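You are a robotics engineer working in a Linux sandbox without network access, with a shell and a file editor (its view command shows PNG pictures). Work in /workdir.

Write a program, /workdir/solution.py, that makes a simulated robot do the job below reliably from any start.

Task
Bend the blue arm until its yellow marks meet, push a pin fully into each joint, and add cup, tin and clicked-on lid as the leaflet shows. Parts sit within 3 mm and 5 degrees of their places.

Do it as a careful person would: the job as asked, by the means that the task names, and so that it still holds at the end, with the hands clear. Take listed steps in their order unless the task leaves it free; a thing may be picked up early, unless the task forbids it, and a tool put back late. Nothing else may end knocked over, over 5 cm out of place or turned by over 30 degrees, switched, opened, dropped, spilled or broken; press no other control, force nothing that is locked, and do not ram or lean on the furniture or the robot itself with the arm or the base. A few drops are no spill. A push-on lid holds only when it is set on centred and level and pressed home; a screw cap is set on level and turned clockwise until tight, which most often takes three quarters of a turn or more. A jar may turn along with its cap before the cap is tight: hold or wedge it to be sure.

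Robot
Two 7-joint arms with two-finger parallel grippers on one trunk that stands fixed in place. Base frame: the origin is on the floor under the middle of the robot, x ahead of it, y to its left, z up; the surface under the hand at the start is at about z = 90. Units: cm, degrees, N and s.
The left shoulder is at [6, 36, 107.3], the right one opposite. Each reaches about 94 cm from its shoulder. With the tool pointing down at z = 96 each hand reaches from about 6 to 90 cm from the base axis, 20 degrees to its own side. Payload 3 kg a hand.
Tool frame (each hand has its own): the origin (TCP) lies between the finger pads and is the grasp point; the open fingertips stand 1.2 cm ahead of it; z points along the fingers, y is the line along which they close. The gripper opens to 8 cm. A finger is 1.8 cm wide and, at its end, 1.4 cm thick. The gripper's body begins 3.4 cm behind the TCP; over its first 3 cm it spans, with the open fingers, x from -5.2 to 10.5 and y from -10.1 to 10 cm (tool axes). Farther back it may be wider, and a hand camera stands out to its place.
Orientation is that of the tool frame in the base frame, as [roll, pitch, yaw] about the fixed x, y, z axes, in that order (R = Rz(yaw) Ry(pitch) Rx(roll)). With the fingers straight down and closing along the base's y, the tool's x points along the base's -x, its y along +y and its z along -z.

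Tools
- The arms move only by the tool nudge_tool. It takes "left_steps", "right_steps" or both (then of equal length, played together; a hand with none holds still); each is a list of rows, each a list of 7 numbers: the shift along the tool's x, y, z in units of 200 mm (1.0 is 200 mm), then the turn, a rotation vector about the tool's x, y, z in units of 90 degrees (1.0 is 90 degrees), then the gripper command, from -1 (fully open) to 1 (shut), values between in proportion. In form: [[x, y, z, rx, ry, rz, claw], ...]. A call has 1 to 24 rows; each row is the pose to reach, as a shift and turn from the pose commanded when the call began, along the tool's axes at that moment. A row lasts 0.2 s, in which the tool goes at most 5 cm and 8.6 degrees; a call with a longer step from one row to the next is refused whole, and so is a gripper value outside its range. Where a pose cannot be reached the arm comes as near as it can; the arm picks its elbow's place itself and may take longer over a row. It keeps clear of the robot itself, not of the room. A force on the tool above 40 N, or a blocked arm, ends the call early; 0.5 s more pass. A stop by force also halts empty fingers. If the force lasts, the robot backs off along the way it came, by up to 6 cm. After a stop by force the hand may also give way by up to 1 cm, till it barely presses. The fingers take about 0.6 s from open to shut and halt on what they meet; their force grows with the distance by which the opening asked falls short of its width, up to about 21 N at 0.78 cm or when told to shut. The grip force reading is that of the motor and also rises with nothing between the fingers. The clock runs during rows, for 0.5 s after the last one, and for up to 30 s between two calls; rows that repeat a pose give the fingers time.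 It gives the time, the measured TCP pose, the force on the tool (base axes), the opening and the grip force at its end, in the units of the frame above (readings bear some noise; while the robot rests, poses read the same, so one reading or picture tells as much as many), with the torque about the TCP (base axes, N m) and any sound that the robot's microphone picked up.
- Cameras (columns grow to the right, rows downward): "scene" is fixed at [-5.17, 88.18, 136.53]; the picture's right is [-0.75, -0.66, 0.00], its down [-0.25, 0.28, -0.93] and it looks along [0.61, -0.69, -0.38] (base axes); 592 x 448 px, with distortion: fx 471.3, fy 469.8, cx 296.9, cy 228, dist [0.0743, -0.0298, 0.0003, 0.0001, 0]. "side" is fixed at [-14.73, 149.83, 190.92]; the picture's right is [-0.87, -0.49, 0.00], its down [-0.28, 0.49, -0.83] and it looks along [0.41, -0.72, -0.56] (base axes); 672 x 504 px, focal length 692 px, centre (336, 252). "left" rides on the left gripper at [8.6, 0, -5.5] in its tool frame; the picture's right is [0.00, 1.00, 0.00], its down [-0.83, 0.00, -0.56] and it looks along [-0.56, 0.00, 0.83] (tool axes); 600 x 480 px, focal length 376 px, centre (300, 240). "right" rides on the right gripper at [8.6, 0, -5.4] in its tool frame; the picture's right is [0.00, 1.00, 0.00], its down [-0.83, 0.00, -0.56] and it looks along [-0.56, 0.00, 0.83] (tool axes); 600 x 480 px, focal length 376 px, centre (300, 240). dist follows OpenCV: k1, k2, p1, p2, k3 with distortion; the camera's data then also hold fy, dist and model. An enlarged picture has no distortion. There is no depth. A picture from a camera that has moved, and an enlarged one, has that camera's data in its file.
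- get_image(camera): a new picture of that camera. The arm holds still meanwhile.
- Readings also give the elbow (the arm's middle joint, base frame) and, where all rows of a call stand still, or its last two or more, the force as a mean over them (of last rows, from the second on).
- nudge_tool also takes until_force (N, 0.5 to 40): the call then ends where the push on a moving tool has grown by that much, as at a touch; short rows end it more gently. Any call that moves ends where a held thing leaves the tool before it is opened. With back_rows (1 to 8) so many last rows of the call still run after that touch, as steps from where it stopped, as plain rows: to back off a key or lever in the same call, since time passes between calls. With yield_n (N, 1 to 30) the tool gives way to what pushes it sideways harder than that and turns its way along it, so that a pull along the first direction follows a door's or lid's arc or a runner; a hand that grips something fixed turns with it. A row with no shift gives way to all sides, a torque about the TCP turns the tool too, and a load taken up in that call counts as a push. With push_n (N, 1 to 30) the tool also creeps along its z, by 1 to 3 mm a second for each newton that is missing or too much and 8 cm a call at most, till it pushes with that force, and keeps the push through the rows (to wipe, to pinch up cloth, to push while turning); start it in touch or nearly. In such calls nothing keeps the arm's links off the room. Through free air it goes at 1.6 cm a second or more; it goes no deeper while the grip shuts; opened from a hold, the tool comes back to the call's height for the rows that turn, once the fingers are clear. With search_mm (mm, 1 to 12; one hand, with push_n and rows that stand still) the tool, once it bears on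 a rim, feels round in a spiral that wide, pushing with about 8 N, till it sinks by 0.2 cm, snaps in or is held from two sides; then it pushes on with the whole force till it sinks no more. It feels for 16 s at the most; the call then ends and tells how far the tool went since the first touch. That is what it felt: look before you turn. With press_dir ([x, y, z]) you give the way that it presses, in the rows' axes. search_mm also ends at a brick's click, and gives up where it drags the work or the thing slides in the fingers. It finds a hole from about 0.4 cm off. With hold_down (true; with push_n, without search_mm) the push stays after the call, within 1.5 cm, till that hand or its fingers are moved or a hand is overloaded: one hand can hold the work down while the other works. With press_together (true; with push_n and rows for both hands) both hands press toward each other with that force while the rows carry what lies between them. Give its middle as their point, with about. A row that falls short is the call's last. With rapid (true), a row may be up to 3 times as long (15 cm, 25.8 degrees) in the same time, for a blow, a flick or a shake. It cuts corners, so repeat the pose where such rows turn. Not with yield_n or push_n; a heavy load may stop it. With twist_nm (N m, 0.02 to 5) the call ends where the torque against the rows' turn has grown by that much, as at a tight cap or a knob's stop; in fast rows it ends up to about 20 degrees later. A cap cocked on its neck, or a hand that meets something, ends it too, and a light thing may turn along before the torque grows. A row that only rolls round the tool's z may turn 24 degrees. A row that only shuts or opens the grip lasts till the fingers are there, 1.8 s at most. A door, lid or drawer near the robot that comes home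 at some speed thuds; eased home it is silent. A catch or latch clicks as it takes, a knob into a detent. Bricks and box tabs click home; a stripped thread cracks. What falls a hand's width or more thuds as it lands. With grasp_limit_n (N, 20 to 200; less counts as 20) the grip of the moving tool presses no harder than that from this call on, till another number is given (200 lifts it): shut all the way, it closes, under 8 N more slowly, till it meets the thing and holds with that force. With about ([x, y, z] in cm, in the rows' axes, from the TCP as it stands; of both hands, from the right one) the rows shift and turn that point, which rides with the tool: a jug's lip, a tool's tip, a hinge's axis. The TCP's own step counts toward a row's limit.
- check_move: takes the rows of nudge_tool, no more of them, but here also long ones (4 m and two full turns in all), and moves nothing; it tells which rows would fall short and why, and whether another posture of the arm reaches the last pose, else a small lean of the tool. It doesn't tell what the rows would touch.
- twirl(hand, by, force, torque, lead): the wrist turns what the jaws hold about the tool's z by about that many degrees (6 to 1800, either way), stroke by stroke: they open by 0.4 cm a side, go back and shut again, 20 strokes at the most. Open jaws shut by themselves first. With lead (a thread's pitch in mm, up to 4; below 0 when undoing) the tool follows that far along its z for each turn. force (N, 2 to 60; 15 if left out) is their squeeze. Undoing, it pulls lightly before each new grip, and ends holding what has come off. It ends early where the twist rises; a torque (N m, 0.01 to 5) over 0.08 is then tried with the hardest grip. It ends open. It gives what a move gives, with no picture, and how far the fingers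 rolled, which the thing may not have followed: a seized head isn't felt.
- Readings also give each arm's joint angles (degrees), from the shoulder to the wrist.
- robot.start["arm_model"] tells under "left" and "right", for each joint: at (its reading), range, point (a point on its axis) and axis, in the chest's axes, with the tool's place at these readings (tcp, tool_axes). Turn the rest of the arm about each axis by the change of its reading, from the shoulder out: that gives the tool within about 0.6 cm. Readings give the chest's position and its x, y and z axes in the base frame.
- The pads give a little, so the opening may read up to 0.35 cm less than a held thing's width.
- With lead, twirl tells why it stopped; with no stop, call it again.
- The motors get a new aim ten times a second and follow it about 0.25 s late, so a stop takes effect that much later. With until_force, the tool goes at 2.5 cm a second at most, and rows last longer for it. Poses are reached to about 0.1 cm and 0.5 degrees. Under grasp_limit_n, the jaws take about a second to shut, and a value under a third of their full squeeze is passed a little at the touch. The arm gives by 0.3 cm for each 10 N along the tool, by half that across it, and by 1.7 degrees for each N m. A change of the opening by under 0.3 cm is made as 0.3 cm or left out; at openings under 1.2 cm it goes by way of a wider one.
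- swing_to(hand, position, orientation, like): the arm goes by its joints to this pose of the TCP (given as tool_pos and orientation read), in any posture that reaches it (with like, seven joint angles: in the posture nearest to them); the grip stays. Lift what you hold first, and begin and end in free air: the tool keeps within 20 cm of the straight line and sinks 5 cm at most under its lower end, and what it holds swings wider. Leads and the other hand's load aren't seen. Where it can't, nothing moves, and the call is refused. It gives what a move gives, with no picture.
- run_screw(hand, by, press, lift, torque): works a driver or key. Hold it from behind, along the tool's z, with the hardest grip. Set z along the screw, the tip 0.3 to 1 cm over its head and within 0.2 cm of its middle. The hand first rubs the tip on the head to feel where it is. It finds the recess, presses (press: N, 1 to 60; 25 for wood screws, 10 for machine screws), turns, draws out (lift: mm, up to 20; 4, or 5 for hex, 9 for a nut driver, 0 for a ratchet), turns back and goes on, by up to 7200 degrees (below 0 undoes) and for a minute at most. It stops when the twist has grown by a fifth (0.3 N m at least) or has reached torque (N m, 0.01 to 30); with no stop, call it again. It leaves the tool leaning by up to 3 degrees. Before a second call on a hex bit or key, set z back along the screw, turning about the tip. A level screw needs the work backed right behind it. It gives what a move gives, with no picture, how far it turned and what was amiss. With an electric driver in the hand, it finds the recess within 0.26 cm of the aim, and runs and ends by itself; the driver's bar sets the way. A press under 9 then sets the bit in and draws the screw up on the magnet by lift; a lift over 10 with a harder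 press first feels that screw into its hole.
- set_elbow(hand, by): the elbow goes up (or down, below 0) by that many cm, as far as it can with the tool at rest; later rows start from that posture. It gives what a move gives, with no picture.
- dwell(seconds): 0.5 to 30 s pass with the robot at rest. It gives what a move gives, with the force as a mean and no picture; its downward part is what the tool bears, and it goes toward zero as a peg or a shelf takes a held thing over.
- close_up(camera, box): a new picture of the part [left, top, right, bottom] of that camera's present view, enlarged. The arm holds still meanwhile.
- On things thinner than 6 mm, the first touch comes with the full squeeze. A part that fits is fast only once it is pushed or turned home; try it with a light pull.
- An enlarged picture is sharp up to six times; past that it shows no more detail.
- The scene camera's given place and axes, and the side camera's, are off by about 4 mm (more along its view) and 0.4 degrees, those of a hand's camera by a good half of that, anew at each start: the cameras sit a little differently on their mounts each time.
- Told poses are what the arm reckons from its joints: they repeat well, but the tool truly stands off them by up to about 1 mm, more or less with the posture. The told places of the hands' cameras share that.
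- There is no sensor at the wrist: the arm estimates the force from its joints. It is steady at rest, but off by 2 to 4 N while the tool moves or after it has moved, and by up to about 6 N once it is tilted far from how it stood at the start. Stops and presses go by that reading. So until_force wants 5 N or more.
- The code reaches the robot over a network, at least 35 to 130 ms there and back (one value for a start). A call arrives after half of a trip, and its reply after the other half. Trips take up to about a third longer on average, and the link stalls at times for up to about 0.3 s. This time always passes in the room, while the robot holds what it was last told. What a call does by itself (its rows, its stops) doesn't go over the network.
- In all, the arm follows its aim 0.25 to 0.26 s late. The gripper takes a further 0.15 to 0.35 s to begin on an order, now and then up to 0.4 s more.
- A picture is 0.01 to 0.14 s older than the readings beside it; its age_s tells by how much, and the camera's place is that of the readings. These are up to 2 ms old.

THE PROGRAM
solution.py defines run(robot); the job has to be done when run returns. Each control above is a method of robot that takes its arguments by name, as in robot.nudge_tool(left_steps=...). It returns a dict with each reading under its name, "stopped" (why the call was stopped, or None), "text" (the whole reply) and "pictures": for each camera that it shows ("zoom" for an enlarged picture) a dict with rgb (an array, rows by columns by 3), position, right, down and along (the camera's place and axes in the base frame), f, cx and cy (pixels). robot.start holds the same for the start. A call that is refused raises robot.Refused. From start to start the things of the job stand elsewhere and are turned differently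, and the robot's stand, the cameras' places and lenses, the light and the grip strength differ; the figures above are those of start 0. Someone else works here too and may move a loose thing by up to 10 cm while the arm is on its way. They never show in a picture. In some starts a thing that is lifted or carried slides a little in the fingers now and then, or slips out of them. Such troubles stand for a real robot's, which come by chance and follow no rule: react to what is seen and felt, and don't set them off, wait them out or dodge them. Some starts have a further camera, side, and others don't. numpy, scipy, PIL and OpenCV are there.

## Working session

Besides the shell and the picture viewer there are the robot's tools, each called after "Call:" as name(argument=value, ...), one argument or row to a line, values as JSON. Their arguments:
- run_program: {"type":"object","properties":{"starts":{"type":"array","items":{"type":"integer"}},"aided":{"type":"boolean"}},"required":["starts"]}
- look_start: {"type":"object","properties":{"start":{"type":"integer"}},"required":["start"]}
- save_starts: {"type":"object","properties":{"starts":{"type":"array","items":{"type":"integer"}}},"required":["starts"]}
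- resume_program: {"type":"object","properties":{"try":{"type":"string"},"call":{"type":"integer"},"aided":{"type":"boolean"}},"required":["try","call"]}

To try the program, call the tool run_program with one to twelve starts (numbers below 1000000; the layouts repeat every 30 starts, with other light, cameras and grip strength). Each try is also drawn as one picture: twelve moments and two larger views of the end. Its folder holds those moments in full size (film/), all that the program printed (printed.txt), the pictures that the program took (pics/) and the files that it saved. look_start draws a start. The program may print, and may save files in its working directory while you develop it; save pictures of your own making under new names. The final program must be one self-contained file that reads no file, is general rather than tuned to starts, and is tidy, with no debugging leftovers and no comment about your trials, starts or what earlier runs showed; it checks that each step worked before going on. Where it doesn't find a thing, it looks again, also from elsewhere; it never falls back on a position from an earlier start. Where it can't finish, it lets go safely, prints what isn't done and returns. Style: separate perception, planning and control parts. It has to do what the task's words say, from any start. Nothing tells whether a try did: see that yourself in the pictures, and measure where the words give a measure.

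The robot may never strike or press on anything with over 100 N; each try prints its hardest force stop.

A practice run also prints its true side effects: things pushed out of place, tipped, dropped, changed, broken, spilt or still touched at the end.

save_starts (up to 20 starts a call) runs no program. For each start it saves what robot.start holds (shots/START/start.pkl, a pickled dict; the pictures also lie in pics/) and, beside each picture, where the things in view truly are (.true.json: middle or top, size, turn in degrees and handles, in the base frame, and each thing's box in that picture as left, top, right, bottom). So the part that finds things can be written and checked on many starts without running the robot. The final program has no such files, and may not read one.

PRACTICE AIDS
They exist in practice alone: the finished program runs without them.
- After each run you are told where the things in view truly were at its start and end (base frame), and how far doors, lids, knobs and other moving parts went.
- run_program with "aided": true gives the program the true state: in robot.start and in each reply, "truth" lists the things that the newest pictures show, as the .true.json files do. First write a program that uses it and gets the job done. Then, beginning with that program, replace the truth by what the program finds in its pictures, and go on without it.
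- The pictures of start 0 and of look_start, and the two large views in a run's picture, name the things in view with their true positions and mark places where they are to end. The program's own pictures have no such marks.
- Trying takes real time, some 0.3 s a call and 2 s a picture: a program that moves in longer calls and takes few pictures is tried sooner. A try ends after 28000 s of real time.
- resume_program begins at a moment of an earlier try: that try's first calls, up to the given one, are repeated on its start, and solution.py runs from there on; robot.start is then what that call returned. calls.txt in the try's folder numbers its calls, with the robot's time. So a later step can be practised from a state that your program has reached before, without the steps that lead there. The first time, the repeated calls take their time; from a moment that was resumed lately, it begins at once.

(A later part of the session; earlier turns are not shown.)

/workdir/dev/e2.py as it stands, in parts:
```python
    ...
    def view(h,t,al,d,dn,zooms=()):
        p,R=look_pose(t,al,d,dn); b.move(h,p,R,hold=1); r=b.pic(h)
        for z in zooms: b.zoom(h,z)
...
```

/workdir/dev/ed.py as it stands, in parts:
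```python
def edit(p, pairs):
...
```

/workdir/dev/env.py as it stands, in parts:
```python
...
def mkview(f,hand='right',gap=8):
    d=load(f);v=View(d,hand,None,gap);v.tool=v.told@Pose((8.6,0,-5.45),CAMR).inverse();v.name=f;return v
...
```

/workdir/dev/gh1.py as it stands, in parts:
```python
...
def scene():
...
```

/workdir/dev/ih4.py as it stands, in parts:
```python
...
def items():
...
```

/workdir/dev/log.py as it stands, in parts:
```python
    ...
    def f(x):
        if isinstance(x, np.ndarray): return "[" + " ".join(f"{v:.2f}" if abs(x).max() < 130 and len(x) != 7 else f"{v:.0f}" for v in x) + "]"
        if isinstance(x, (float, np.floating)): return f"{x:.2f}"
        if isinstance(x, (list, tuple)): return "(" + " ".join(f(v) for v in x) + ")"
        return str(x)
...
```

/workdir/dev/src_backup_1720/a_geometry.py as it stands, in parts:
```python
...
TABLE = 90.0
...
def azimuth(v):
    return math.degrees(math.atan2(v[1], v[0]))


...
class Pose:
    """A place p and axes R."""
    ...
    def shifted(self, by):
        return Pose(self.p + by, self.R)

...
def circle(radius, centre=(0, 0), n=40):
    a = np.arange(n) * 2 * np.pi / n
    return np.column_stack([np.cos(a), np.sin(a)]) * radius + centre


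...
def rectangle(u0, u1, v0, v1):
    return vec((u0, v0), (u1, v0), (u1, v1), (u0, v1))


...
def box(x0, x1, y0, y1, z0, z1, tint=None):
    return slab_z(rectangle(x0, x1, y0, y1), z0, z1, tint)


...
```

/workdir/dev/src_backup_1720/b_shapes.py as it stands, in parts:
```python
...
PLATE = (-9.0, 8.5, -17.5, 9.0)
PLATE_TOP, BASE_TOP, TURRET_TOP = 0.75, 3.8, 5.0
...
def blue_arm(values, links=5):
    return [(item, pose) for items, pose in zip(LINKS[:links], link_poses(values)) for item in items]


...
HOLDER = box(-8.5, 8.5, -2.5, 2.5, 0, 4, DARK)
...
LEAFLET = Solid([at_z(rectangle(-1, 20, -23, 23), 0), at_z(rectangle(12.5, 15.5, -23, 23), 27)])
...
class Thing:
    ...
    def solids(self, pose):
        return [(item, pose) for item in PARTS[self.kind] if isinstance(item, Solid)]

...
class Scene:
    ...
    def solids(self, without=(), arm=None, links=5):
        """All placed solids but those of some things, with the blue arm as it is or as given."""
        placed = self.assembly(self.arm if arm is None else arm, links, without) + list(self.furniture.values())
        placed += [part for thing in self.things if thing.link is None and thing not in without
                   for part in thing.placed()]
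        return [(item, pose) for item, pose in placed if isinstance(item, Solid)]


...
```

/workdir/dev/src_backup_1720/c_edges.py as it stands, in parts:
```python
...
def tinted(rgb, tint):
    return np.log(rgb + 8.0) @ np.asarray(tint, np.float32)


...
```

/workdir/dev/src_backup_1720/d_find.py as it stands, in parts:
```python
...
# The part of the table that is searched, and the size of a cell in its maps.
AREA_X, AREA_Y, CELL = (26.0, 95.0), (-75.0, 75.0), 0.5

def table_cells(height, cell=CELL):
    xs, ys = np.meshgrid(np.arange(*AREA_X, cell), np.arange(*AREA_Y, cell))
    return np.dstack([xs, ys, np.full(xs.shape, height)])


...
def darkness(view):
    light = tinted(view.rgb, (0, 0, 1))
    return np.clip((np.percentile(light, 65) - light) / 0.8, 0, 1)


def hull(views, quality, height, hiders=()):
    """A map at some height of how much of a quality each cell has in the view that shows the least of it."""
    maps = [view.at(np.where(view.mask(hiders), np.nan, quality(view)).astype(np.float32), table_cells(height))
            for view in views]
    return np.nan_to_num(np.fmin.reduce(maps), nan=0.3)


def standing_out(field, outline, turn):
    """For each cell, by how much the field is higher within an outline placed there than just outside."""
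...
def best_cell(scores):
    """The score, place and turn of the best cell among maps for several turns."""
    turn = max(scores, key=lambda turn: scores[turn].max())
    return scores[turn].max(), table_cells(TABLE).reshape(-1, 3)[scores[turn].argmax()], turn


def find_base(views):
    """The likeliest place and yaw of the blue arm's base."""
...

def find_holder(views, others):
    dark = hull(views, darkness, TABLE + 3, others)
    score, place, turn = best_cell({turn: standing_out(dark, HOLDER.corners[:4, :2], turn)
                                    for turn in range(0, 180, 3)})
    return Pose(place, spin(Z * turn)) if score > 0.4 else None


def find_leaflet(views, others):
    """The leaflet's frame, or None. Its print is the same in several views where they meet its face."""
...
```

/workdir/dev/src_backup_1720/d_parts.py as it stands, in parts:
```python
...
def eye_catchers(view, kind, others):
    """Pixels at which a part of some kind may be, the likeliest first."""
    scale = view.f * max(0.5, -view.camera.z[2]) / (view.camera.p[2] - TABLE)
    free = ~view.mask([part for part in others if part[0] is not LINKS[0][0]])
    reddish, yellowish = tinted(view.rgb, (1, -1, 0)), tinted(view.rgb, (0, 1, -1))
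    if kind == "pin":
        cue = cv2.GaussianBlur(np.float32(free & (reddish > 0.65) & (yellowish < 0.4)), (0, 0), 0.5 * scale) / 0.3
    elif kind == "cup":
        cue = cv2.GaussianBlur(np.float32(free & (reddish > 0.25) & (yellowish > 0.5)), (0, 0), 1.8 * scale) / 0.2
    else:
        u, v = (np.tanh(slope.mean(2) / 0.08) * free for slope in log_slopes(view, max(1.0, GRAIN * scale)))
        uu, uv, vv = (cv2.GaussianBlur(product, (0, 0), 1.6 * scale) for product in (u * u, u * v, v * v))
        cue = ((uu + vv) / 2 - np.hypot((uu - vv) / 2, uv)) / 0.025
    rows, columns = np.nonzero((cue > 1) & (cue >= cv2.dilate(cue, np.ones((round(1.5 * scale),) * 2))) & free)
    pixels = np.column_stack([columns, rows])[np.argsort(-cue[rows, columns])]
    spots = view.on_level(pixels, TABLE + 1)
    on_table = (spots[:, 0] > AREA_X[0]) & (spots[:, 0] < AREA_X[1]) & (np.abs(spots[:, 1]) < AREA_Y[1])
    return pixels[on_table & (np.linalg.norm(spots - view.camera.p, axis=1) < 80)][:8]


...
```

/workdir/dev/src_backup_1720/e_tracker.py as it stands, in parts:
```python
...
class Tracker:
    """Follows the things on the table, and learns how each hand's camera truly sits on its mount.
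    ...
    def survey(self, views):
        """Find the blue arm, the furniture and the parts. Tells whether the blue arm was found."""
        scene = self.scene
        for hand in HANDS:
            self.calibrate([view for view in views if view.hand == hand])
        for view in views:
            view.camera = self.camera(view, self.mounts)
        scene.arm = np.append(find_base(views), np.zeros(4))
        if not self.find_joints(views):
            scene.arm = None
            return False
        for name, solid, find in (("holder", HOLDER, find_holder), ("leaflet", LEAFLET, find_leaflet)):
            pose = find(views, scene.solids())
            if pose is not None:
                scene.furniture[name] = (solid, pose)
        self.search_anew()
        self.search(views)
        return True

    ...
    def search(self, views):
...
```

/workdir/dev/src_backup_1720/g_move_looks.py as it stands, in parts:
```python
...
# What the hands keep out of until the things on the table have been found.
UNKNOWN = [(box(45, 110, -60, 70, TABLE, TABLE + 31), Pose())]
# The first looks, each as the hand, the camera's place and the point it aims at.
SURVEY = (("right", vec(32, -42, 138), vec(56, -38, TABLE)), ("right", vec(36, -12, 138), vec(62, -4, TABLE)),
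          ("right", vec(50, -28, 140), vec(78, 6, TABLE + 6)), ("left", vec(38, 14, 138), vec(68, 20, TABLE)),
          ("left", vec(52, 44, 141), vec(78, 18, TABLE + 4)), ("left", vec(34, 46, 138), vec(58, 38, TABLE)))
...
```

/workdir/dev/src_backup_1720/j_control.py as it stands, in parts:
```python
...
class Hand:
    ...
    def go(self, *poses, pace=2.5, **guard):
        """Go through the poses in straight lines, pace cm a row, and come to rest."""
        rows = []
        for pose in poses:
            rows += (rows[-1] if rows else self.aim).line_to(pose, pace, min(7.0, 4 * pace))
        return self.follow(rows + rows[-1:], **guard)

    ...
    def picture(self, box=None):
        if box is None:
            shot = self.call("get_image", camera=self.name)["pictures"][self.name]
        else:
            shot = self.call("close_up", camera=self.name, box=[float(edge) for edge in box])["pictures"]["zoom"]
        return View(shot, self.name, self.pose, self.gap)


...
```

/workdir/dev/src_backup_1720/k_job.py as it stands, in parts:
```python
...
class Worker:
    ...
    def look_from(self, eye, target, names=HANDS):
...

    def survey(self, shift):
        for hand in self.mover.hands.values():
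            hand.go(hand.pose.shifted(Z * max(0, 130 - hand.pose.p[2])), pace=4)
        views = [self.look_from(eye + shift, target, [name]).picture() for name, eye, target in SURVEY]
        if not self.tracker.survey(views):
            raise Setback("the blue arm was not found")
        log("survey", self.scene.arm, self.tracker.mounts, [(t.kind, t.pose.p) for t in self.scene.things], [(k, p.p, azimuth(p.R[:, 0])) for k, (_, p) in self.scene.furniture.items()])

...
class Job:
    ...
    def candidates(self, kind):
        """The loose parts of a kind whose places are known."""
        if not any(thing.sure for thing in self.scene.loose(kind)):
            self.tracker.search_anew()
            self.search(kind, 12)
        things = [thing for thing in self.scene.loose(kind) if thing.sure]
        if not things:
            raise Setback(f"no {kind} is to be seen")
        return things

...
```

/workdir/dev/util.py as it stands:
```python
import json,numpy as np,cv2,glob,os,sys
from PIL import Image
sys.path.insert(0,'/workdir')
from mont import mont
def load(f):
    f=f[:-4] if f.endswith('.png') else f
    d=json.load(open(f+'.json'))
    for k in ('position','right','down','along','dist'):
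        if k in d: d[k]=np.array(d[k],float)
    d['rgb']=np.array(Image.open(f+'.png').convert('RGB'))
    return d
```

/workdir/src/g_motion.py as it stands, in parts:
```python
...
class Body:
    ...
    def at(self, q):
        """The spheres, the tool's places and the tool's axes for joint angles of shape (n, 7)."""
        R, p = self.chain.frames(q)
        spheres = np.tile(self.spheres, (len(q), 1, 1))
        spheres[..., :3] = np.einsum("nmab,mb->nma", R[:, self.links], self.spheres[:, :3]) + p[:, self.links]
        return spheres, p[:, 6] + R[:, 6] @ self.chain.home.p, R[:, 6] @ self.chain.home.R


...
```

```bash
cd /workdir/dev; cat > e9.py <<'E'
from ed import edit
edit('d_find.py',[
("AREA_X, AREA_Y, CELL = (26.0, 95.0), (-75.0, 75.0), 0.5","AREA_X, AREA_Y, CELL = (26.0, 95.0), (-88.0, 78.0), 0.5"),
('''def find_holder(views, others):
    dark = hull(views, darkness, TABLE + 3, others)
    score, place, turn = best_cell({turn: standing_out(dark, HOLDER.corners[:4, :2], turn)
                                    for turn in range(0, 180, 3)})
''','''def find_holder(views, others, base):
    """The frame of the dark block that stands beside the blue arm's base, or None."""
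    dark = hull(views, darkness, TABLE + 3, others)
    beside = np.linalg.norm(table_cells(TABLE) - base, axis=2) < 38
    score, place, turn = best_cell({turn: beside * standing_out(dark, HOLDER.corners[:4, :2], turn)
                                    for turn in range(0, 180, 3)})
'''),
])
edit('d_parts.py',[
("    on_table = (spots[:, 0] > AREA_X[0]) & (spots[:, 0] < AREA_X[1]) & (np.abs(spots[:, 1]) < AREA_Y[1])\n",
 "    low, high = np.transpose([AREA_X, AREA_Y])\n    on_table = ((spots[:, :2] > low) & (spots[:, :2] < high)).all(1)\n"),
])
edit('e_tracker.py',[
('''        for name, solid, find in (("holder", HOLDER, find_holder), ("leaflet", LEAFLET, find_leaflet)):
            pose = find(views, scene.solids())
            if pose is not None:
                scene.furniture[name] = (solid, pose)
''','''        holder = find_holder(views, scene.solids(), scene.arm[:3])
        if holder is not None:
            scene.furniture["holder"] = (HOLDER, holder)
        leaflet = find_leaflet(views, scene.solids())
        if leaflet is not None:
            scene.furniture["leaflet"] = (LEAFLET, leaflet)
'''),
])
edit('g_move_looks.py',[
("UNKNOWN = [(box(45, 110, -60, 70, TABLE, TABLE + 31), Pose())]\n# The first looks, each as the hand, the camera's place and the point it aims at.\n",
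 "UNKNOWN = [(box(45, 110, *AREA_Y, TABLE, TABLE + 31), Pose())]\n# The first looks, each as the hand, the camera's place and the point it aims at. They suit a blue arm near this y.\nSURVEY_Y = 10.0\n"),
])
edit('k_job.py',[
('''    def survey(self, shift):
        for hand in self.mover.hands.values():
            hand.go(hand.pose.shifted(Z * max(0, 130 - hand.pose.p[2])), pace=4)
        views = [self.look_from(eye + shift, target, [name]).picture() for name, eye, target in SURVEY]
''','''    def look_around(self, shift):
        return [self.look_from(eye + shift, target + shift, [name]).picture() for name, eye, target in SURVEY]

    def survey(self, shift):
        """Look over the table, and once more where the blue arm turns out to stand far to one side."""
        for hand in self.mover.hands.values():
            hand.go(hand.pose.shifted(Z * max(0, 130 - hand.pose.p[2])), pace=4)
        views = self.look_around(shift)
        aside = np.clip(find_base(views)[1] - SURVEY_Y, -30, 20)
        if abs(aside) > 16:
            views = self.look_around(shift + aside * Y)
'''),
("            self.search(kind, 12)\n","            self.search(kind, 18)\n"),
])
E
python3 e9.py; cd ..; sh build.sh; cat dev/sv16.py dev/env.py | head -80; ls runs/056_start23 runs/056_start23/pics | head -40
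```

```text
from env import *
import os
np.set_printoptions(linewidth=200,suppress=True,precision=2)
def sc(views):
    disc = standing_out(hull(views, blueness, TABLE + BASE_TOP - 0.5), circle(7.4), 0)
    plate = hull(views, darkness, TABLE + PLATE_TOP / 2)
    S={turn: 2 * disc + standing_out(plate, rectangle(*PLATE), turn) for turn in range(-180, 180, 3)}
    score, place, yaw = best_cell(S)
    M=np.max(list(S.values()),0);far=np.linalg.norm(table_cells(TABLE)-place,axis=2)>6
    return '%.2f next %.2f'%(score,M[far].max())
def holder(views,others):
    dark = hull(views, darkness, TABLE + 3, others)
    S={turn: standing_out(dark, HOLDER.corners[:4, :2], turn) for turn in range(0, 180, 3)}
    score, place, turn = best_cell(S)
    M=np.max(list(S.values()),0);far=np.linalg.norm(table_cells(TABLE)-place,axis=2)>10
    return 'holder %.2f next %.2f'%(score,M[far].max())
for d in sorted(glob.glob('/workdir/runs/03[3-6]_*'))+sorted(glob.glob('/workdir/runs/02[89]_*')):
    fs=[f for f in sorted(os.listdir(d+'/pics')) if f.endswith(('left.png','right.png')) and not f.startswith('000')][:6]
    if len(fs)<6 or int(fs[0][:3])>15: continue
    views=[mkview(d+'/pics/'+f,f[4:-4]) for f in fs]
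    tr=Tracker();ok=tr.survey(views)
    print(d[-12:],sc(views),ok,'%.2f'%tr.last.parts[1][:5].min(),holder(views,tr.scene.assembly(tr.scene.arm)),list(tr.scene.furniture),''.join(t.kind[0] for t in tr.scene.things),flush=True)
from util import *
import pickle
for f in sorted(glob.glob('/workdir/src/*.py')): exec(compile(open(f).read(),f,'exec'))
def start(s): return pickle.load(open(f'/workdir/shots/{s}/start.pkl','rb'))
def chains(s):
    st=start(s);ch=Pose(st['chest position'],np.array(st['chest axes']).T)
    return {h:Chain(st['arm_model'][h],ch) for h in HANDS}
CAMR=np.column_stack([[0,1,0],unit([-0.8265,0,-0.5629]),unit([-0.5629,0,0.8265])])
def mkview(f,hand='right',gap=8):
    d=load(f);v=View(d,hand,None,gap);v.tool=v.told@Pose((8.6,0,-5.45),CAMR).inverse();v.name=f;return v
def draw(e,agree=None,k=1):
    im=np.clip(255*(e.view.rgb/255)**0.7,0,255).astype(np.uint8);im=cv2.resize(im,None,fx=k,fy=k,interpolation=cv2.INTER_CUBIC)
    for i,p in enumerate(e.pixels):
        c=(0,255,0) if agree is not None and agree[i] else (255,0,0)
        cv2.circle(im,tuple(int(round(a*16)) for a in (p+.5)*k-.5),12,c,-1,cv2.LINE_AA,4)
    return Image.fromarray(im)
def log(*a): pass
runs/056_start23:
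calls.txt
film
film.png
pics
printed.txt
solution.py

runs/056_start23/pics:
000_left.json
000_left.png
000_right.json
000_right.png
000_scene.json
000_scene.png
000_side.json
000_side.png
008_right.json
008_right.png
010_right.json
010_right.png
013_right.json
013_right.png
018_left.json
018_left.png
021_left.json
021_left.png
025_left.json
025_left.png
030_right.json
030_right.png
033_right.json
033_right.png
036_right.json
036_right.png
042_right.json
042_right.png
046_right.json
046_right.png
060_right.json
```

```bash
cd /workdir/dev; cat > sv17.py <<'E'
from env import *
import os
np.set_printoptions(linewidth=200,suppress=True,precision=1)
ds=sorted(glob.glob('/workdir/runs/056_*'))+sorted(glob.glob('/workdir/runs/036_*'))
for d in ds[int(sys.argv[1])::2]:
    fs=[f for f in sorted(os.listdir(d+'/pics')) if f.endswith(('left.png','right.png')) and not f.startswith('000')][:6]
    views=[mkview(d+'/pics/'+f,f[4:-4]) for f in fs]
    b=find_base(views)
    tr=Tracker();ok=tr.survey(views);sc=tr.scene
    print(d[-12:],b,ok,sc.arm[:4],{k:(p.p[:2]-sc.arm[:2],round(azimuth(p.R[:,0]))) for k,(_,p) in sc.furniture.items()},''.join(t.kind[0] for t in sc.things),flush=True)
E
(timeout 500 python3 sv17.py 0 > sv17_0.txt 2>&1 &) ; timeout 500 python3 sv17.py 1 > sv17_1.txt 2>&1; sleep 15; cat sv17_0.txt sv17_1.txt; nproc
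```

```text
/056_start18 [59. -2. 90.  0.] True [58.7 -1.6 90.  -0. ] {'holder': (array([-3.7, 22.6]), 90), 'leaflet': (array([16.3, 16.6]), 10)} cpppptl
/056_start20 [59.   3.5 90.   0. ] True [58.6  3.4 89.9 -0. ] {'holder': (array([-3.6, 22.6]), 90), 'leaflet': (array([17.5, 27. ]), 13)} cpppptl
/056_start22 [63.5 13.5 90.   0. ] True [63.7 13.5 89.9 -0. ] {'holder': (array([-3.7, 22.5]), 90), 'leaflet': (array([20.1, 11.5]), 20)} cpppptl
/036_start12 [58.5 13.5 90.   0. ] True [58.5 13.4 89.9 -0.1] {'holder': (array([-13. ,  17.1]), 123), 'leaflet': (array([21.1, 25.9]), -14)} cpppptl
/036_start14 [58.5  3.5 90.  -3. ] True [58.7  3.4 90.  -0.1] {'holder': (array([-3.7, 22.6]), 90), 'leaflet': (array([20.6, 21.8]), -2)} cpppptl
/036_start16 [63.5 13.  90.   0. ] True [63.6 13.4 90.  -0. ] {'holder': (array([-3.6, 22.6]), 90), 'leaflet': (array([19.1, 26.2]), 14)} cpppptl
/056_start19 [63.5 13.5 90.   0. ] True [63.6 13.5 90.   0. ] {'holder': (array([-3.6, 22.5]), 90), 'leaflet': (array([15.8, 25.6]), 17)} cpppptl
/056_start21 [59.   8.5 90.   0. ] True [58.6  8.4 90.   0. ] {'holder': (array([-3.6, 22.6]), 90), 'leaflet': (array([13.1, 22.8]), -3)} cpppptl
/056_start23 [ 63.5 -26.5  90.    0. ] True [ 63.7 -26.6  90.   -0.1] {'leaflet': (array([17.8, 29.8]), 3)} cpppptl
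/036_start13 [58.5  8.5 90.   0. ] True [58.7  8.3 90.  -0.2] {'holder': (array([-15.2,  17.7]), 69), 'leaflet': (array([16.6, 16.9]), 17)} cppptl
/036_start15 [58.5 18.  90.   0. ] True [58.7 18.4 90.  -0.1] {'holder': (array([-3.2, 22.6]), 90), 'leaflet': (array([18.2, 34.4]), 5)} cpppptl
/036_start17 [58.5 -1.5 90.   0. ] True [58.7 -1.5 90.  -0.1] {'holder': (array([-3.7, 23. ]), 90), 'leaflet': (array([15.8, 32.9]), -2)} cpppptl
2
```

```bash
cd /workdir; ls shots; for s in 12 13 23; do ls shots/$s/pics 2>/dev/null | head -3; python3 - <<E
import json,glob
for f in glob.glob('shots/$s/pics/*scene*.true.json'):
    d=json.load(open(f))
    for t in (d if isinstance(d,list) else d.get('things',d)):
        print({k:t[k] for k in t if k!='box'} if 'hold' in json.dumps(t) or 'turret' in json.dumps(t) else '',end='')
    print()
E
done; cat mont.py
```

```text
0
1
10
11
120
121
122
123
124
125
126
127
128
129
130
131
132
133
134
135
136
137
150
151
18
19
2
20
21
22
23
3
4
5
6
7
8
9
000_left.json
000_left.png
000_left.true.json
{'name': 'pin holder', 'centre': [60.0, -4.0, 92.0], 'size': [17.0, 5.0, 4.0], 'yaw': -90.0, 'tilt': 0, 'foot_top_z': [90.0, 94.0]}{'name': 'blue turret', 'centre': [64.0, -26.2, 96.9], 'moves': 'turns', 'axis': [0.0, 0.0, 1.0], 'pivot': [63.5, -26.5, 93.8], 'now': 30.0, 'shut_open': [-45.0, 60.0]}
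import sys
from PIL import Image, ImageDraw
def mont(files,out,cols=3,scale=1.0,labels=None):
    ims=[Image.open(f).convert('RGB') if isinstance(f,str) else f for f in files]
    ims=[i.resize((int(i.width*scale),int(i.height*scale)),Image.LANCZOS) for i in ims]
    w=max(i.width for i in ims);h=max(i.height for i in ims)
    rows=(len(ims)+cols-1)//cols
    M=Image.new('RGB',(w*cols,h*rows))
    d=ImageDraw.Draw(M)
    for k,i in enumerate(ims):
        M.paste(i,((k%cols)*w,(k//cols)*h))
        l=labels[k] if labels else (files[k][-32:] if isinstance(files[k],str) else str(k))
        d.text(((k%cols)*w+3,(k//cols)*h+3),l,fill=(255,255,0))
    M.save(out)
if __name__=='__main__':
    mont(sys.argv[4:],sys.argv[1],int(sys.argv[2]),float(sys.argv[3]))
```

```bash
cd /workdir; for s in 132 133; do python3 - <<E
import json,glob
for f in glob.glob('shots/$s/pics/*.true.json'):
    d=json.load(open(f))
    for t in (d if isinstance(d,list) else d.get('things',d)):
        if 'hold' in t.get('name','') or 'turret' in t.get('name',''): print($s,t['name'],t['centre'],t.get('yaw'))
E
done; d=runs/056_start23/pics; python3 mont.py pics/s23.png 3 0.75 $d/008_right.png $d/010_right.png $d/013_right.png $d/018_left.png $d/021_left.png $d/025_left.png
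```

```text
132 blue turret [59.0, 13.8, 96.9] None
132 pin holder [45.4, 30.6, 92.0] -56.0
132 blue turret [59.0, 13.8, 96.9] None
132 pin holder [45.4, 30.6, 92.0] -56.0
132 blue turret [59.0, 13.8, 96.9] None
132 pin holder [45.4, 30.6, 92.0] -56.0
132 blue turret [59.0, 13.8, 96.9] None
132 pin holder [45.4, 30.6, 92.0] -56.0
133 blue turret [59.0, 8.8, 96.9] None
133 pin holder [43.2, 25.8, 92.0] -113.0
133 blue turret [59.0, 8.8, 96.9] None
133 pin holder [43.2, 25.8, 92.0] -113.0
133 blue turret [59.0, 8.8, 96.9] None
133 pin holder [43.2, 25.8, 92.0] -113.0
133 blue turret [59.0, 8.8, 96.9] None
133 pin holder [43.2, 25.8, 92.0] -113.0
```

View /workdir/pics/s23.png

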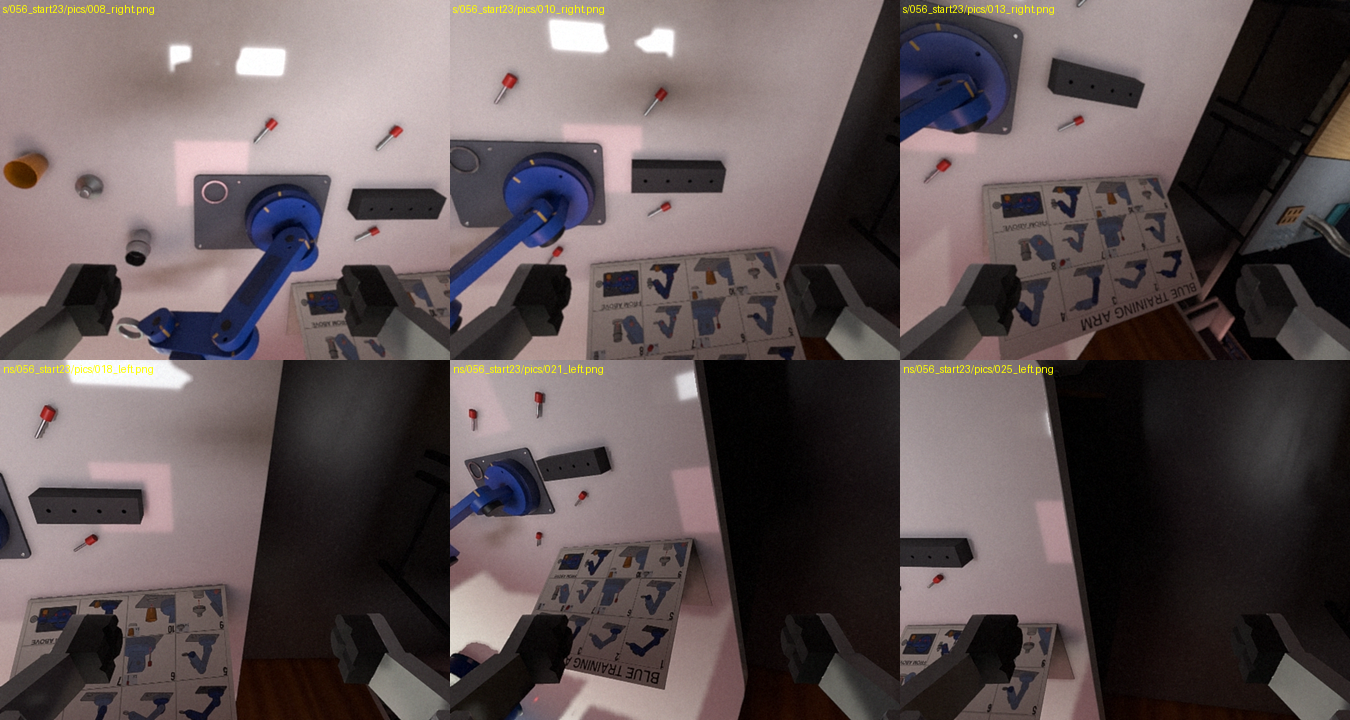

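```bash
cd /workdir/dev; cat > sv18.py <<'E'
from env import *
import os
np.set_printoptions(linewidth=200,suppress=True,precision=2)
def dk(p):
    def darkness(view):
        light = tinted(view.rgb, (0, 0, 1))
        return np.clip((np.percentile(light, p) - light) / 0.8, 0, 1)
    return darkness
def sc(views,darkness):
    disc = standing_out(hull(views, blueness, TABLE + BASE_TOP - 0.5), circle(7.4), 0)
    plate = hull(views, darkness, TABLE + PLATE_TOP / 2)
    S={turn: 2 * disc + standing_out(plate, rectangle(*PLATE), turn) for turn in range(-180, 180, 3)}
    score, place, yaw = best_cell(S)
    M=np.max(list(S.values()),0);far=np.linalg.norm(table_cells(TABLE)-place,axis=2)>6
    o=max(S[t].max() for t in S if abs((t-yaw+180)%360-180)>30)
    return '%.2f next %.2f yaw %d (%.2f)'%(score,M[far].max(),yaw,o)
def holder(views,others,darkness,base):
    dark = hull(views, darkness, TABLE + 3, others)
    beside = np.linalg.norm(table_cells(TABLE) - base, axis=2) < 38
    S={turn: beside*standing_out(dark, HOLDER.corners[:4, :2], turn) for turn in range(0, 180, 3)}
    score, place, turn = best_cell(S)
    M=np.max(list(S.values()),0);far=np.linalg.norm(table_cells(TABLE)-place,axis=2)>10
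    return 'holder %.2f next %.2f %s %d'%(score,M[far].max(),(place-base)[:2].round(),turn)
ds=sorted(glob.glob('/workdir/runs/056_*'))+sorted(glob.glob('/workdir/runs/03[3-6]_*'))+sorted(glob.glob('/workdir/runs/053_*'))
for d in ds[int(sys.argv[1])::2]:
    fs=[f for f in sorted(os.listdir(d+'/pics')) if f.endswith(('left.png','right.png')) and not f.startswith('000')][:6]
    if len(fs)<6 or int(fs[0][:3])>15: continue
    views=[mkview(d+'/pics/'+f,f[4:-4]) for f in fs]
    b=find_base(views);arm=np.append(b,(30,30,-60,45))
    O=[p for p in blue_arm(arm) if isinstance(p[0],Solid)]
    print(d[-12:],*[f'| {sc(views,dk(p))} {holder(views,O,dk(p),b[:3])}' for p in (65,82)],flush=True)
E
(timeout 500 python3 sv18.py 0 > sv17_0.txt 2>&1 &) ; timeout 500 python3 sv18.py 1 > sv17_1.txt 2>&1; sleep 15; cat sv17_0.txt sv17_1.txt
```

```text
/056_start18 | 1.49 next 0.62 yaw 0 (1.33) holder 0.84 next 0.30 [-4. 23.] 90 | 1.61 next 0.62 yaw 0 (1.39) holder 0.84 next 0.29 [-4. 23.] 90
/056_start20 | 1.28 next 0.45 yaw 0 (1.19) holder 0.67 next 0.29 [-4. 22.] 93 | 1.41 next 0.49 yaw 0 (1.24) holder 0.75 next 0.28 [-4. 22.] 90
/056_start22 | 1.60 next 0.47 yaw 0 (1.45) holder 0.87 next 0.38 [-4. 22.] 90 | 1.73 next 0.50 yaw 0 (1.49) holder 0.84 next 0.34 [-4. 22.] 90
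/035_start30 | 1.48 next 0.44 yaw 0 (1.32) holder 0.79 next 0.32 [-4. 22.] 90 | 1.60 next 0.49 yaw 0 (1.37) holder 0.78 next 0.29 [-4. 22.] 90
/036_start13 | 1.33 next 0.41 yaw 0 (1.22) holder 0.80 next 0.33 [-16.  17.] 66 | 1.46 next 0.45 yaw 0 (1.29) holder 0.86 next 0.31 [-16.  17.] 66
/036_start15 | 1.48 next 0.45 yaw 0 (1.30) holder 0.84 next 0.35 [-4. 23.] 90 | 1.61 next 0.50 yaw 0 (1.35) holder 0.83 next 0.30 [-4. 23.] 90
/036_start17 | 1.40 next 0.46 yaw 0 (1.25) holder 0.84 next 0.29 [-4. 22.] 90 | 1.54 next 0.48 yaw 0 (1.31) holder 0.88 next 0.28 [-4. 22.] 90
/053_start74 | 1.35 next 0.43 yaw 0 (1.24) holder 0.78 next 0.33 [-4. 22.] 90 | 1.49 next 0.48 yaw 0 (1.31) holder 0.87 next 0.31 [-4. 22.] 90
/053_start77 | 1.40 next 0.65 yaw 0 (1.28) holder 0.74 next 0.27 [-4. 22.] 93 | 1.53 next 0.65 yaw 0 (1.35) holder 0.78 next 0.26 [-4. 22.] 90
/053_start92 | 1.51 next 0.39 yaw -3 (1.37) holder 0.93 next 0.33 [-4. 22.] 90 | 1.61 next 0.43 yaw 0 (1.42) holder 0.91 next 0.29 [-4. 22.] 90
/053_start94 | 1.59 next 0.51 yaw 0 (1.36) holder 0.90 next 0.32 [-4. 22.] 90 | 1.67 next 0.59 yaw 0 (1.40) holder 0.85 next 0.29 [-4. 22.] 90
/053_start96 | 1.53 next 0.38 yaw 0 (1.42) holder 0.93 next 0.34 [-4. 22.] 90 | 1.65 next 0.41 yaw 0 (1.48) holder 0.91 next 0.31 [-4. 22.] 90
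/053_start98 | 1.36 next 0.48 yaw 0 (1.17) holder 0.77 next 0.32 [-4. 22.] 90 | 1.47 next 0.53 yaw 0 (1.21) holder 0.81 next 0.32 [-4. 22.] 90
/056_start19 | 1.67 next 0.46 yaw 0 (1.52) holder 0.85 next 0.36 [-4. 22.] 90 | 1.77 next 0.50 yaw 0 (1.57) holder 0.81 next 0.31 [-4. 22.] 90
/056_start21 | 1.35 next 0.41 yaw 0 (1.24) holder 0.76 next 0.29 [-4. 22.] 90 | 1.48 next 0.44 yaw 0 (1.30) holder 0.81 next 0.27 [-4. 22.] 90
/056_start23 | 1.64 next 0.40 yaw 0 (1.44) holder 0.35 next 0.27 [-4. 23.] 90 | 1.82 next 0.57 yaw 0 (1.52) holder 0.94 next 0.29 [-4. 23.] 90
/036_start12 | 1.27 next 0.46 yaw 0 (1.12) holder 0.86 next 0.35 [-13.  18.] 123 | 1.39 next 0.49 yaw 0 (1.17) holder 0.85 next 0.31 [-13.  18.] 126
/036_start14 | 1.28 next 0.41 yaw -3 (1.19) holder 0.74 next 0.25 [-4. 22.] 87 | 1.39 next 0.46 yaw 0 (1.25) holder 0.79 next 0.28 [-4. 22.] 90
/036_start16 | 1.67 next 0.42 yaw 0 (1.49) holder 0.86 next 0.35 [-4. 22.] 90 | 1.78 next 0.48 yaw 0 (1.54) holder 0.82 next 0.29 [-4. 22.] 90
/053_start73 | 1.33 next 0.39 yaw 0 (1.23) holder 0.78 next 0.34 [-16.  17.] 66 | 1.47 next 0.43 yaw 0 (1.29) holder 0.88 next 0.31 [-16.  17.] 66
/053_start75 | 1.47 next 0.49 yaw 0 (1.30) holder 0.82 next 0.37 [-4. 22.] 90 | 1.61 next 0.47 yaw 0 (1.35) holder 0.84 next 0.30 [-4. 22.] 90
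/053_start90 | 1.48 next 0.46 yaw 0 (1.36) holder 0.82 next 0.30 [-4. 22.] 90 | 1.61 next 0.51 yaw 0 (1.42) holder 0.80 next 0.28 [-4. 22.] 90
/053_start93 | 1.60 next 0.42 yaw 0 (1.44) holder 0.92 next 0.32 [-4. 22.] 90 | 1.73 next 0.46 yaw 0 (1.49) holder 0.86 next 0.26 [-4. 22.] 90
/053_start95 | 1.42 next 0.45 yaw 0 (1.29) holder 0.78 next 0.33 [-4. 23.] 90 | 1.56 next 0.46 yaw 0 (1.33) holder 0.86 next 0.29 [-4. 23.] 90
/053_start97 | 1.52 next 0.44 yaw 0 (1.38) holder 0.89 next 0.31 [-2. 22.] 99 | 1.65 next 0.48 yaw 0 (1.44) holder 0.82 next 0.28 [-2. 22.] 99
```

```bash
cd /workdir; sed -i 's/np.percentile(light, 65)/np.percentile(light, 82)/' src/d_find.py; sh build.sh; cat dev/sl.sh
```

```text
#!/bin/sh
# short log
for d in "$@"; do echo "== $d"; grep -v "^  from\|^   swing\|^   open\|^  rider\|^  look\|^  turned\|HEARD (heard: click\|^  held\|^  seen\|^  grip\|^  lid\|^survey" $d/log.txt | sed -E 's/\[(-?[0-9]+ ){6}-?[0-9]+\] //; s/^(  in [A-Za-z]+ [-0-9.]+).*/\1/; s/^(  pressed [A-Za-z]+ [-0-9.]+).*/\1/; s/^(bend . [a-z]+).*/\1/' | cut -c1-100 | paste -sd' ' | sed 's/ pick/\npick/g; s/ shove /\nshove /g; s/  */ /g'; done
```

Call:
run_program(
  starts=[19,23],
  aided=true,
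)

```text
start 19: the program ran to its end; ended at 876 s after 453 calls; force stops 0; side effects: none; picture: runs/059_start19/film.png
truly, at the start (base frame, cm): red locking pin middle [65.4, 28.9, 90.8], turned -118.0 degrees; red locking pin middle [43.6, 38.4, 90.8], turned 172.0 degrees; red locking pin middle [52.2, 38.5, 90.8], turned -180.0 degrees; red locking pin middle [49.5, 28.0, 90.8], turned 123.0 degrees; small shaker tin middle [63.0, -41.6, 93.5], turned -159.0 degrees; small orange cup middle [46.5, -19.5, 92.6], turned 61.0 degrees; small shaker lid middle [58.9, -21.9, 91.7], turned 33.0 degrees; blue upper arm middle [65.6, 7.4, 105.8], turned to 30.0 degrees (shut -30.0, open 45.0); blue wrist middle [75.9, -10.6, 105.1], turned to 45.0 degrees (shut -45.0, open 75.0); blue forearm middle [74.1, -2.6, 108.7], turned to -60.0 degrees (shut -90.0, open 15.0); blue turret middle [64.0, 13.8, 96.9], turned to 30.0 degrees (shut -45.0, open 60.0); pin holder middle [60.0, 36.0, 92.0], turned -90.0 degrees; leaflet middle [89.3, 38.5, 103.3], turned -75.0 degrees
truly, at the end (base frame, cm): red locking pin middle [62.2, -0.4, 106.8], turned 90.0 degrees; red locking pin middle [60.6, 18.2, 94.1], turned 57.0 degrees; red locking pin middle [62.2, 8.2, 118.2], turned -92.0 degrees; red locking pin middle [62.1, 13.8, 102.4], turned -92.0 degrees; small shaker tin middle [62.3, -7.0, 104.9], turned -101.0 degrees; small orange cup middle [57.7, 0.0, 93.4], turned 120.0 degrees; small shaker lid middle [62.3, -7.0, 109.3], turned 38.0 degrees
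truly, parts that move: blue upper arm turns from -30 (shut) to 45 (open) degrees: 30 at the start, -0.4 to 30.1 on the way, 0.2 at the end; blue wrist turns from -45 (shut) to 75 (open) degrees: 45 at the start, -0.4 to 45.1 on the way, 0.4 at the end; blue forearm turns from -90 (shut) to 15 (open) degrees: -60 at the start, -60 to 4.5 on the way, -0 at the end; blue turret turns from -45 (shut) to 60 (open) degrees: 30 at the start, -0.7 to 30.3 on the way, 0.3 at the end
Done.

start 23: the program ran to its end; ended at 881 s after 442 calls; force stops 0; side effects: none; picture: runs/059_start23/film.png
truly, at the start (base frame, cm): red locking pin middle [79.8, -28.6, 90.8], turned -127.0 degrees; red locking pin middle [68.6, -7.0, 90.8], turned -145.0 degrees; red locking pin middle [47.0, -8.7, 90.8], turned -126.0 degrees; red locking pin middle [46.1, -31.6, 90.8], turned -128.0 degrees; small shaker tin middle [68.5, -54.5, 93.5], turned -25.0 degrees; small orange cup middle [52.4, -71.2, 92.6], turned 129.0 degrees; small shaker lid middle [57.0, -63.0, 91.7], turned 77.0 degrees; pin holder middle [60.0, -4.0, 92.0], turned -90.0 degrees; blue upper arm middle [65.6, -32.6, 105.8], turned to 30.0 degrees (shut -30.0, open 45.0); blue forearm middle [74.1, -42.6, 108.7], turned to -60.0 degrees (shut -90.0, open 15.0); blue turret middle [64.0, -26.2, 96.9], turned to 30.0 degrees (shut -45.0, open 60.0); blue wrist middle [75.9, -50.6, 105.1], turned to 45.0 degrees (shut -45.0, open 75.0)
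truly, at the end (base frame, cm): red locking pin middle [62.2, -40.4, 106.9], turned -92.0 degrees; red locking pin middle [62.2, -31.7, 118.2], turned -90.0 degrees; red locking pin middle [60.6, -21.8, 94.1], turned 34.0 degrees; red locking pin middle [62.1, -26.2, 102.4], turned 84.0 degrees; small shaker tin middle [62.5, -47.2, 105.0], turned 27.0 degrees; small orange cup middle [57.7, -39.9, 93.4], turned 114.0 degrees; small shaker lid middle [62.5, -47.1, 109.4], turned 143.0 degrees; blue wrist middle [62.3, -41.8, 105.0], turned to -0.4 degrees (shut -45.0, open 75.0); blue forearm middle [64.7, -36.4, 111.0], turned to -0.1 degrees (shut -90.0, open 15.0); blue upper arm middle [62.2, -29.4, 108.3], turned to 0.2 degrees (shut -30.0, open 45.0)
truly, parts that move: blue upper arm turns from -30 (shut) to 45 (open) degrees: 30 at the start, 0.1 to 30.1 on the way, 0.2 at the end; blue forearm turns from -90 (shut) to 15 (open) degrees: -60 at the start, -60 to 4.5 on the way, -0.1 at the end; blue turret turns from -45 (shut) to 60 (open) degrees: 30 at the start, 0.2 to 30.4 on the way, 0.4 at the end; blue wrist turns from -45 (shut) to 75 (open) degrees: 45 at the start, -0.8 to 45 on the way, -0.4 at the end
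Shoulder pin: the pin is not where it was.
Done.
```

```bash
cd /workdir; sh dev/sl.sh runs/059_start19 runs/059_start23; grep -h "^survey" runs/059_start23/log.txt | cut -c1-600; tail -8 runs/059_start23/log.txt | cut -c1-250
```

```text
== runs/059_start19
bend 0 left bend 1 left bend 2 right bend 3 right
pick pin [43.48 41.07 90.80] left 1.26 [-0.97 -0.00 0.26] 1.60 (0 0) place pin 2.43 (225 1 1.00) [60.73 18.15 95.99] in - 0.05 [2.10 2.40 -0.40] [60.57 18.33 95.91] pressed True 0.10
pick pin [51.04 29.12 90.80] left 1.30 [-1.00 -0.00 -0.00] 1.60 (0 0) place pin 4.30 (300 0 1.00) [60.53 13.88 102.44] in - 0.03 [0.30 0.10 -2.80] [60.44 13.92 102.39] pressed True 0.07
pick pin [52.16 40.38 90.80] left 2.29 [-1.00 -0.00 -0.00] 1.60 (0 0) place pin 1.82 (300 0 1.00) [60.54 8.47 118.35] in - 0.02 [-0.70 1.30 -2.60] [60.47 8.52 118.31] pressed True -0.01
shove pin [63.68 29.81 90.80] left 4.41 [1.21 6.89 0.00] 8.00 [-0.20 0.05 -0.98] shoved - [1.28 7.49 -0.02] [1.70 -1.10 -1.90]
pick pin [66.43 34.04 90.80] left 2.20 [-0.00 -1.00 -0.00] 5.40 (0 0) place pin 4.08 (0 0 0.00) [46.27 34.81 90.80] in - 0.17 [-1.40 -0.20 3.30] [46.27 34.81 90.80]
pick pin [46.23 34.85 90.80] left 1.14 [0.97 0.00 0.26] 1.60 (0 0) place pin 2.11 (15 0 1.00) [60.70 -0.35 106.89] in - 0.07 [0.70 -2.10 -3.60] [60.67 -0.26 106.91] pressed True -0.04
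pick tin [63.10 -41.52 90.00] right 0.36 [-0.00 -0.00 -1.00] 4.00 (165 0) place tin 1.68 (225 0 0.00) [62.73 -6.88 101.42] in - 0.07 [-0.20 0.40 0.00] [62.67 -6.95 101.35]
pick lid [58.97 -21.72 90.00] right 0.32 [-0.00 -0.00 -1.00] 1.76 (195 0) place lid 3.14 (210 0 0.30) [62.74 -6.97 107.55] in - 0.00 [-0.50 -0.40 0.40] [62.65 -7.02 107.59] HEARD (heard: snap) bend 1 left bend 2 right bend 3 right bend 0 right bend 0 right
pick cup [46.57 -19.23 90.00] right 3.72 [-0.66 -0.00 -0.75] 5.00 (105 1) place cup 1.57 (165 1 0.00) [57.76 0.05 90.80] in - -0.01 [1.80 0.40 1.20] [57.77 0.02 90.84]
== runs/059_start23
bend 0 right bend 1 right bend 2 right bend 3 right
pick pin [45.68 -7.62 90.80] right 0.83 [-0.97 -0.00 0.26] 1.60 (0 0) place pin 2.05 (225 1 1.00) [60.64 -21.84 95.87] in - 0.05 [4.60 -1.20 1.90] [60.58 -21.82 95.94] pressed True 0.08
pick pin [44.58 -30.43 90.80] left 0.84 [-0.97 -0.00 0.26] 1.60 (0 0) SETBACK the pin is not where it was
pick pin [47.01 -26.24 90.80] left 1.27 [-0.97 -0.00 0.26] 1.60 (0 0) place pin 1.73 (330 0 1.50) [60.58 -26.21 102.40] in - -0.05 [-0.50 -0.10 -1.80] [60.51 -26.21 102.41] pressed True 0.20
pick pin [67.73 -5.45 90.80] right 2.50 [-1.00 -0.00 -0.00] 1.60 (0 0) place pin 1.74 (330 0 1.00) [60.59 -31.67 118.24] in - 0.02 [0.30 -1.70 1.70] [60.55 -31.73 118.27] pressed True 0.09
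shove pin [78.41 -27.45 90.80] right 3.27 [-1.95 6.72 0.00] 0.00 [-0.14 -0.56 -0.81] shoved - [-2.08 7.30 0.11] [-1.00 -3.50 5.50]
shove pin [76.58 -22.31 90.80] right 3.79 [-6.24 9.06 0.00] 8.00 [0.00 -0.64 -0.77] shoved - [-6.65 9.56 0.02] [-0.40 -0.20 2.00]
pick pin [73.74 -15.99 90.80] right 2.17 [-0.00 -1.00 -0.00] 5.40 (345 0) place pin 4.80 (315 0 0.25) [45.00 -10.20 90.80] in - -0.01 [-1.60 -1.00 3.10] [45.00 -10.20 90.80]
pick pin [44.90 -10.11 90.80] right 1.15 [0.97 0.00 0.26] 1.60 (0 0) place pin 2.06 (15 0 1.50) [60.69 -40.34 106.76] in - 0.03 [-0.70 -0.40 0.10] [60.68 -40.28 106.87] pressed True 0.07
pick tin [68.48 -54.56 90.00] right 0.83 [-0.00 -0.00 -1.00] 4.00 (285 0) place tin 1.65 (285 0 0.00) [62.68 -46.91 101.31] in - -0.04 [-0.80 -1.00 1.40] [62.69 -46.89 101.38]
pick lid [56.94 -62.92 90.00] right 0.45 [-0.00 -0.00 -1.00] 1.76 (210 0) place lid 2.94 (225 0 0.30) [62.68 -46.99 107.48] in - -0.04 [-3.70 -0.40 3.30] [62.66 -46.98 107.53] HEARD (heard: snap) bend 1 right bend 2 right bend 3 right
pick cup [52.51 -71.36 90.00] right 3.65 [-0.66 -0.00 -0.75] 5.00 (180 1) place cup 1.89 (165 1 0.00) [57.74 -39.96 90.76] in - 0.05 [1.10 -1.80 3.20] [57.72 -39.93 90.81]
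survey [63.58 -26.62 89.94 -0.12 30.14 29.96 -59.84 45.31] [-0.15 0.12 -0.29 0.02 0.12 0.09 -0.20 -0.12 0.12 0.05 -0.01 -0.08] ((cup [52.29 -71.34 90.00]) (pin [44.68 -30.59 90.80]) (pin [45.54 -7.72 90.80]) (pin [67.59 -5.67 90.80]) (pin [78.42 -27.63 90.80]) (tin [68.39 -54.66 90.00]) (lid [56.91 -63.04 90.00])) ((holder [60.00 -4.00 90.00] 90.00) (leaflet [81.11 5.01 90.00] 5.00))
  rider shoulder pin 0.20 0.95 55
  rider turret pin 0.11 0.62 36
  rider elbow pin 0.12 1.00 60
  rider wrist pin 0.29 1.00 60
  rider tin 0.13 0.79 70
  rider lid -0.01 0.79 138
   swing right [-80 -48 43 131 55 94 -66] [-47 -44 17 126 25 96 -44] [-48 -44 18 126 25 97 -45] off 1.31 879.50 
   swing right [-48 -44 18 126 25 97 -45] [-14 -40 -10 121 -6 99 -22] [-14 -40 -10 121 -6 99 -22] off 0.20 881.30 
```

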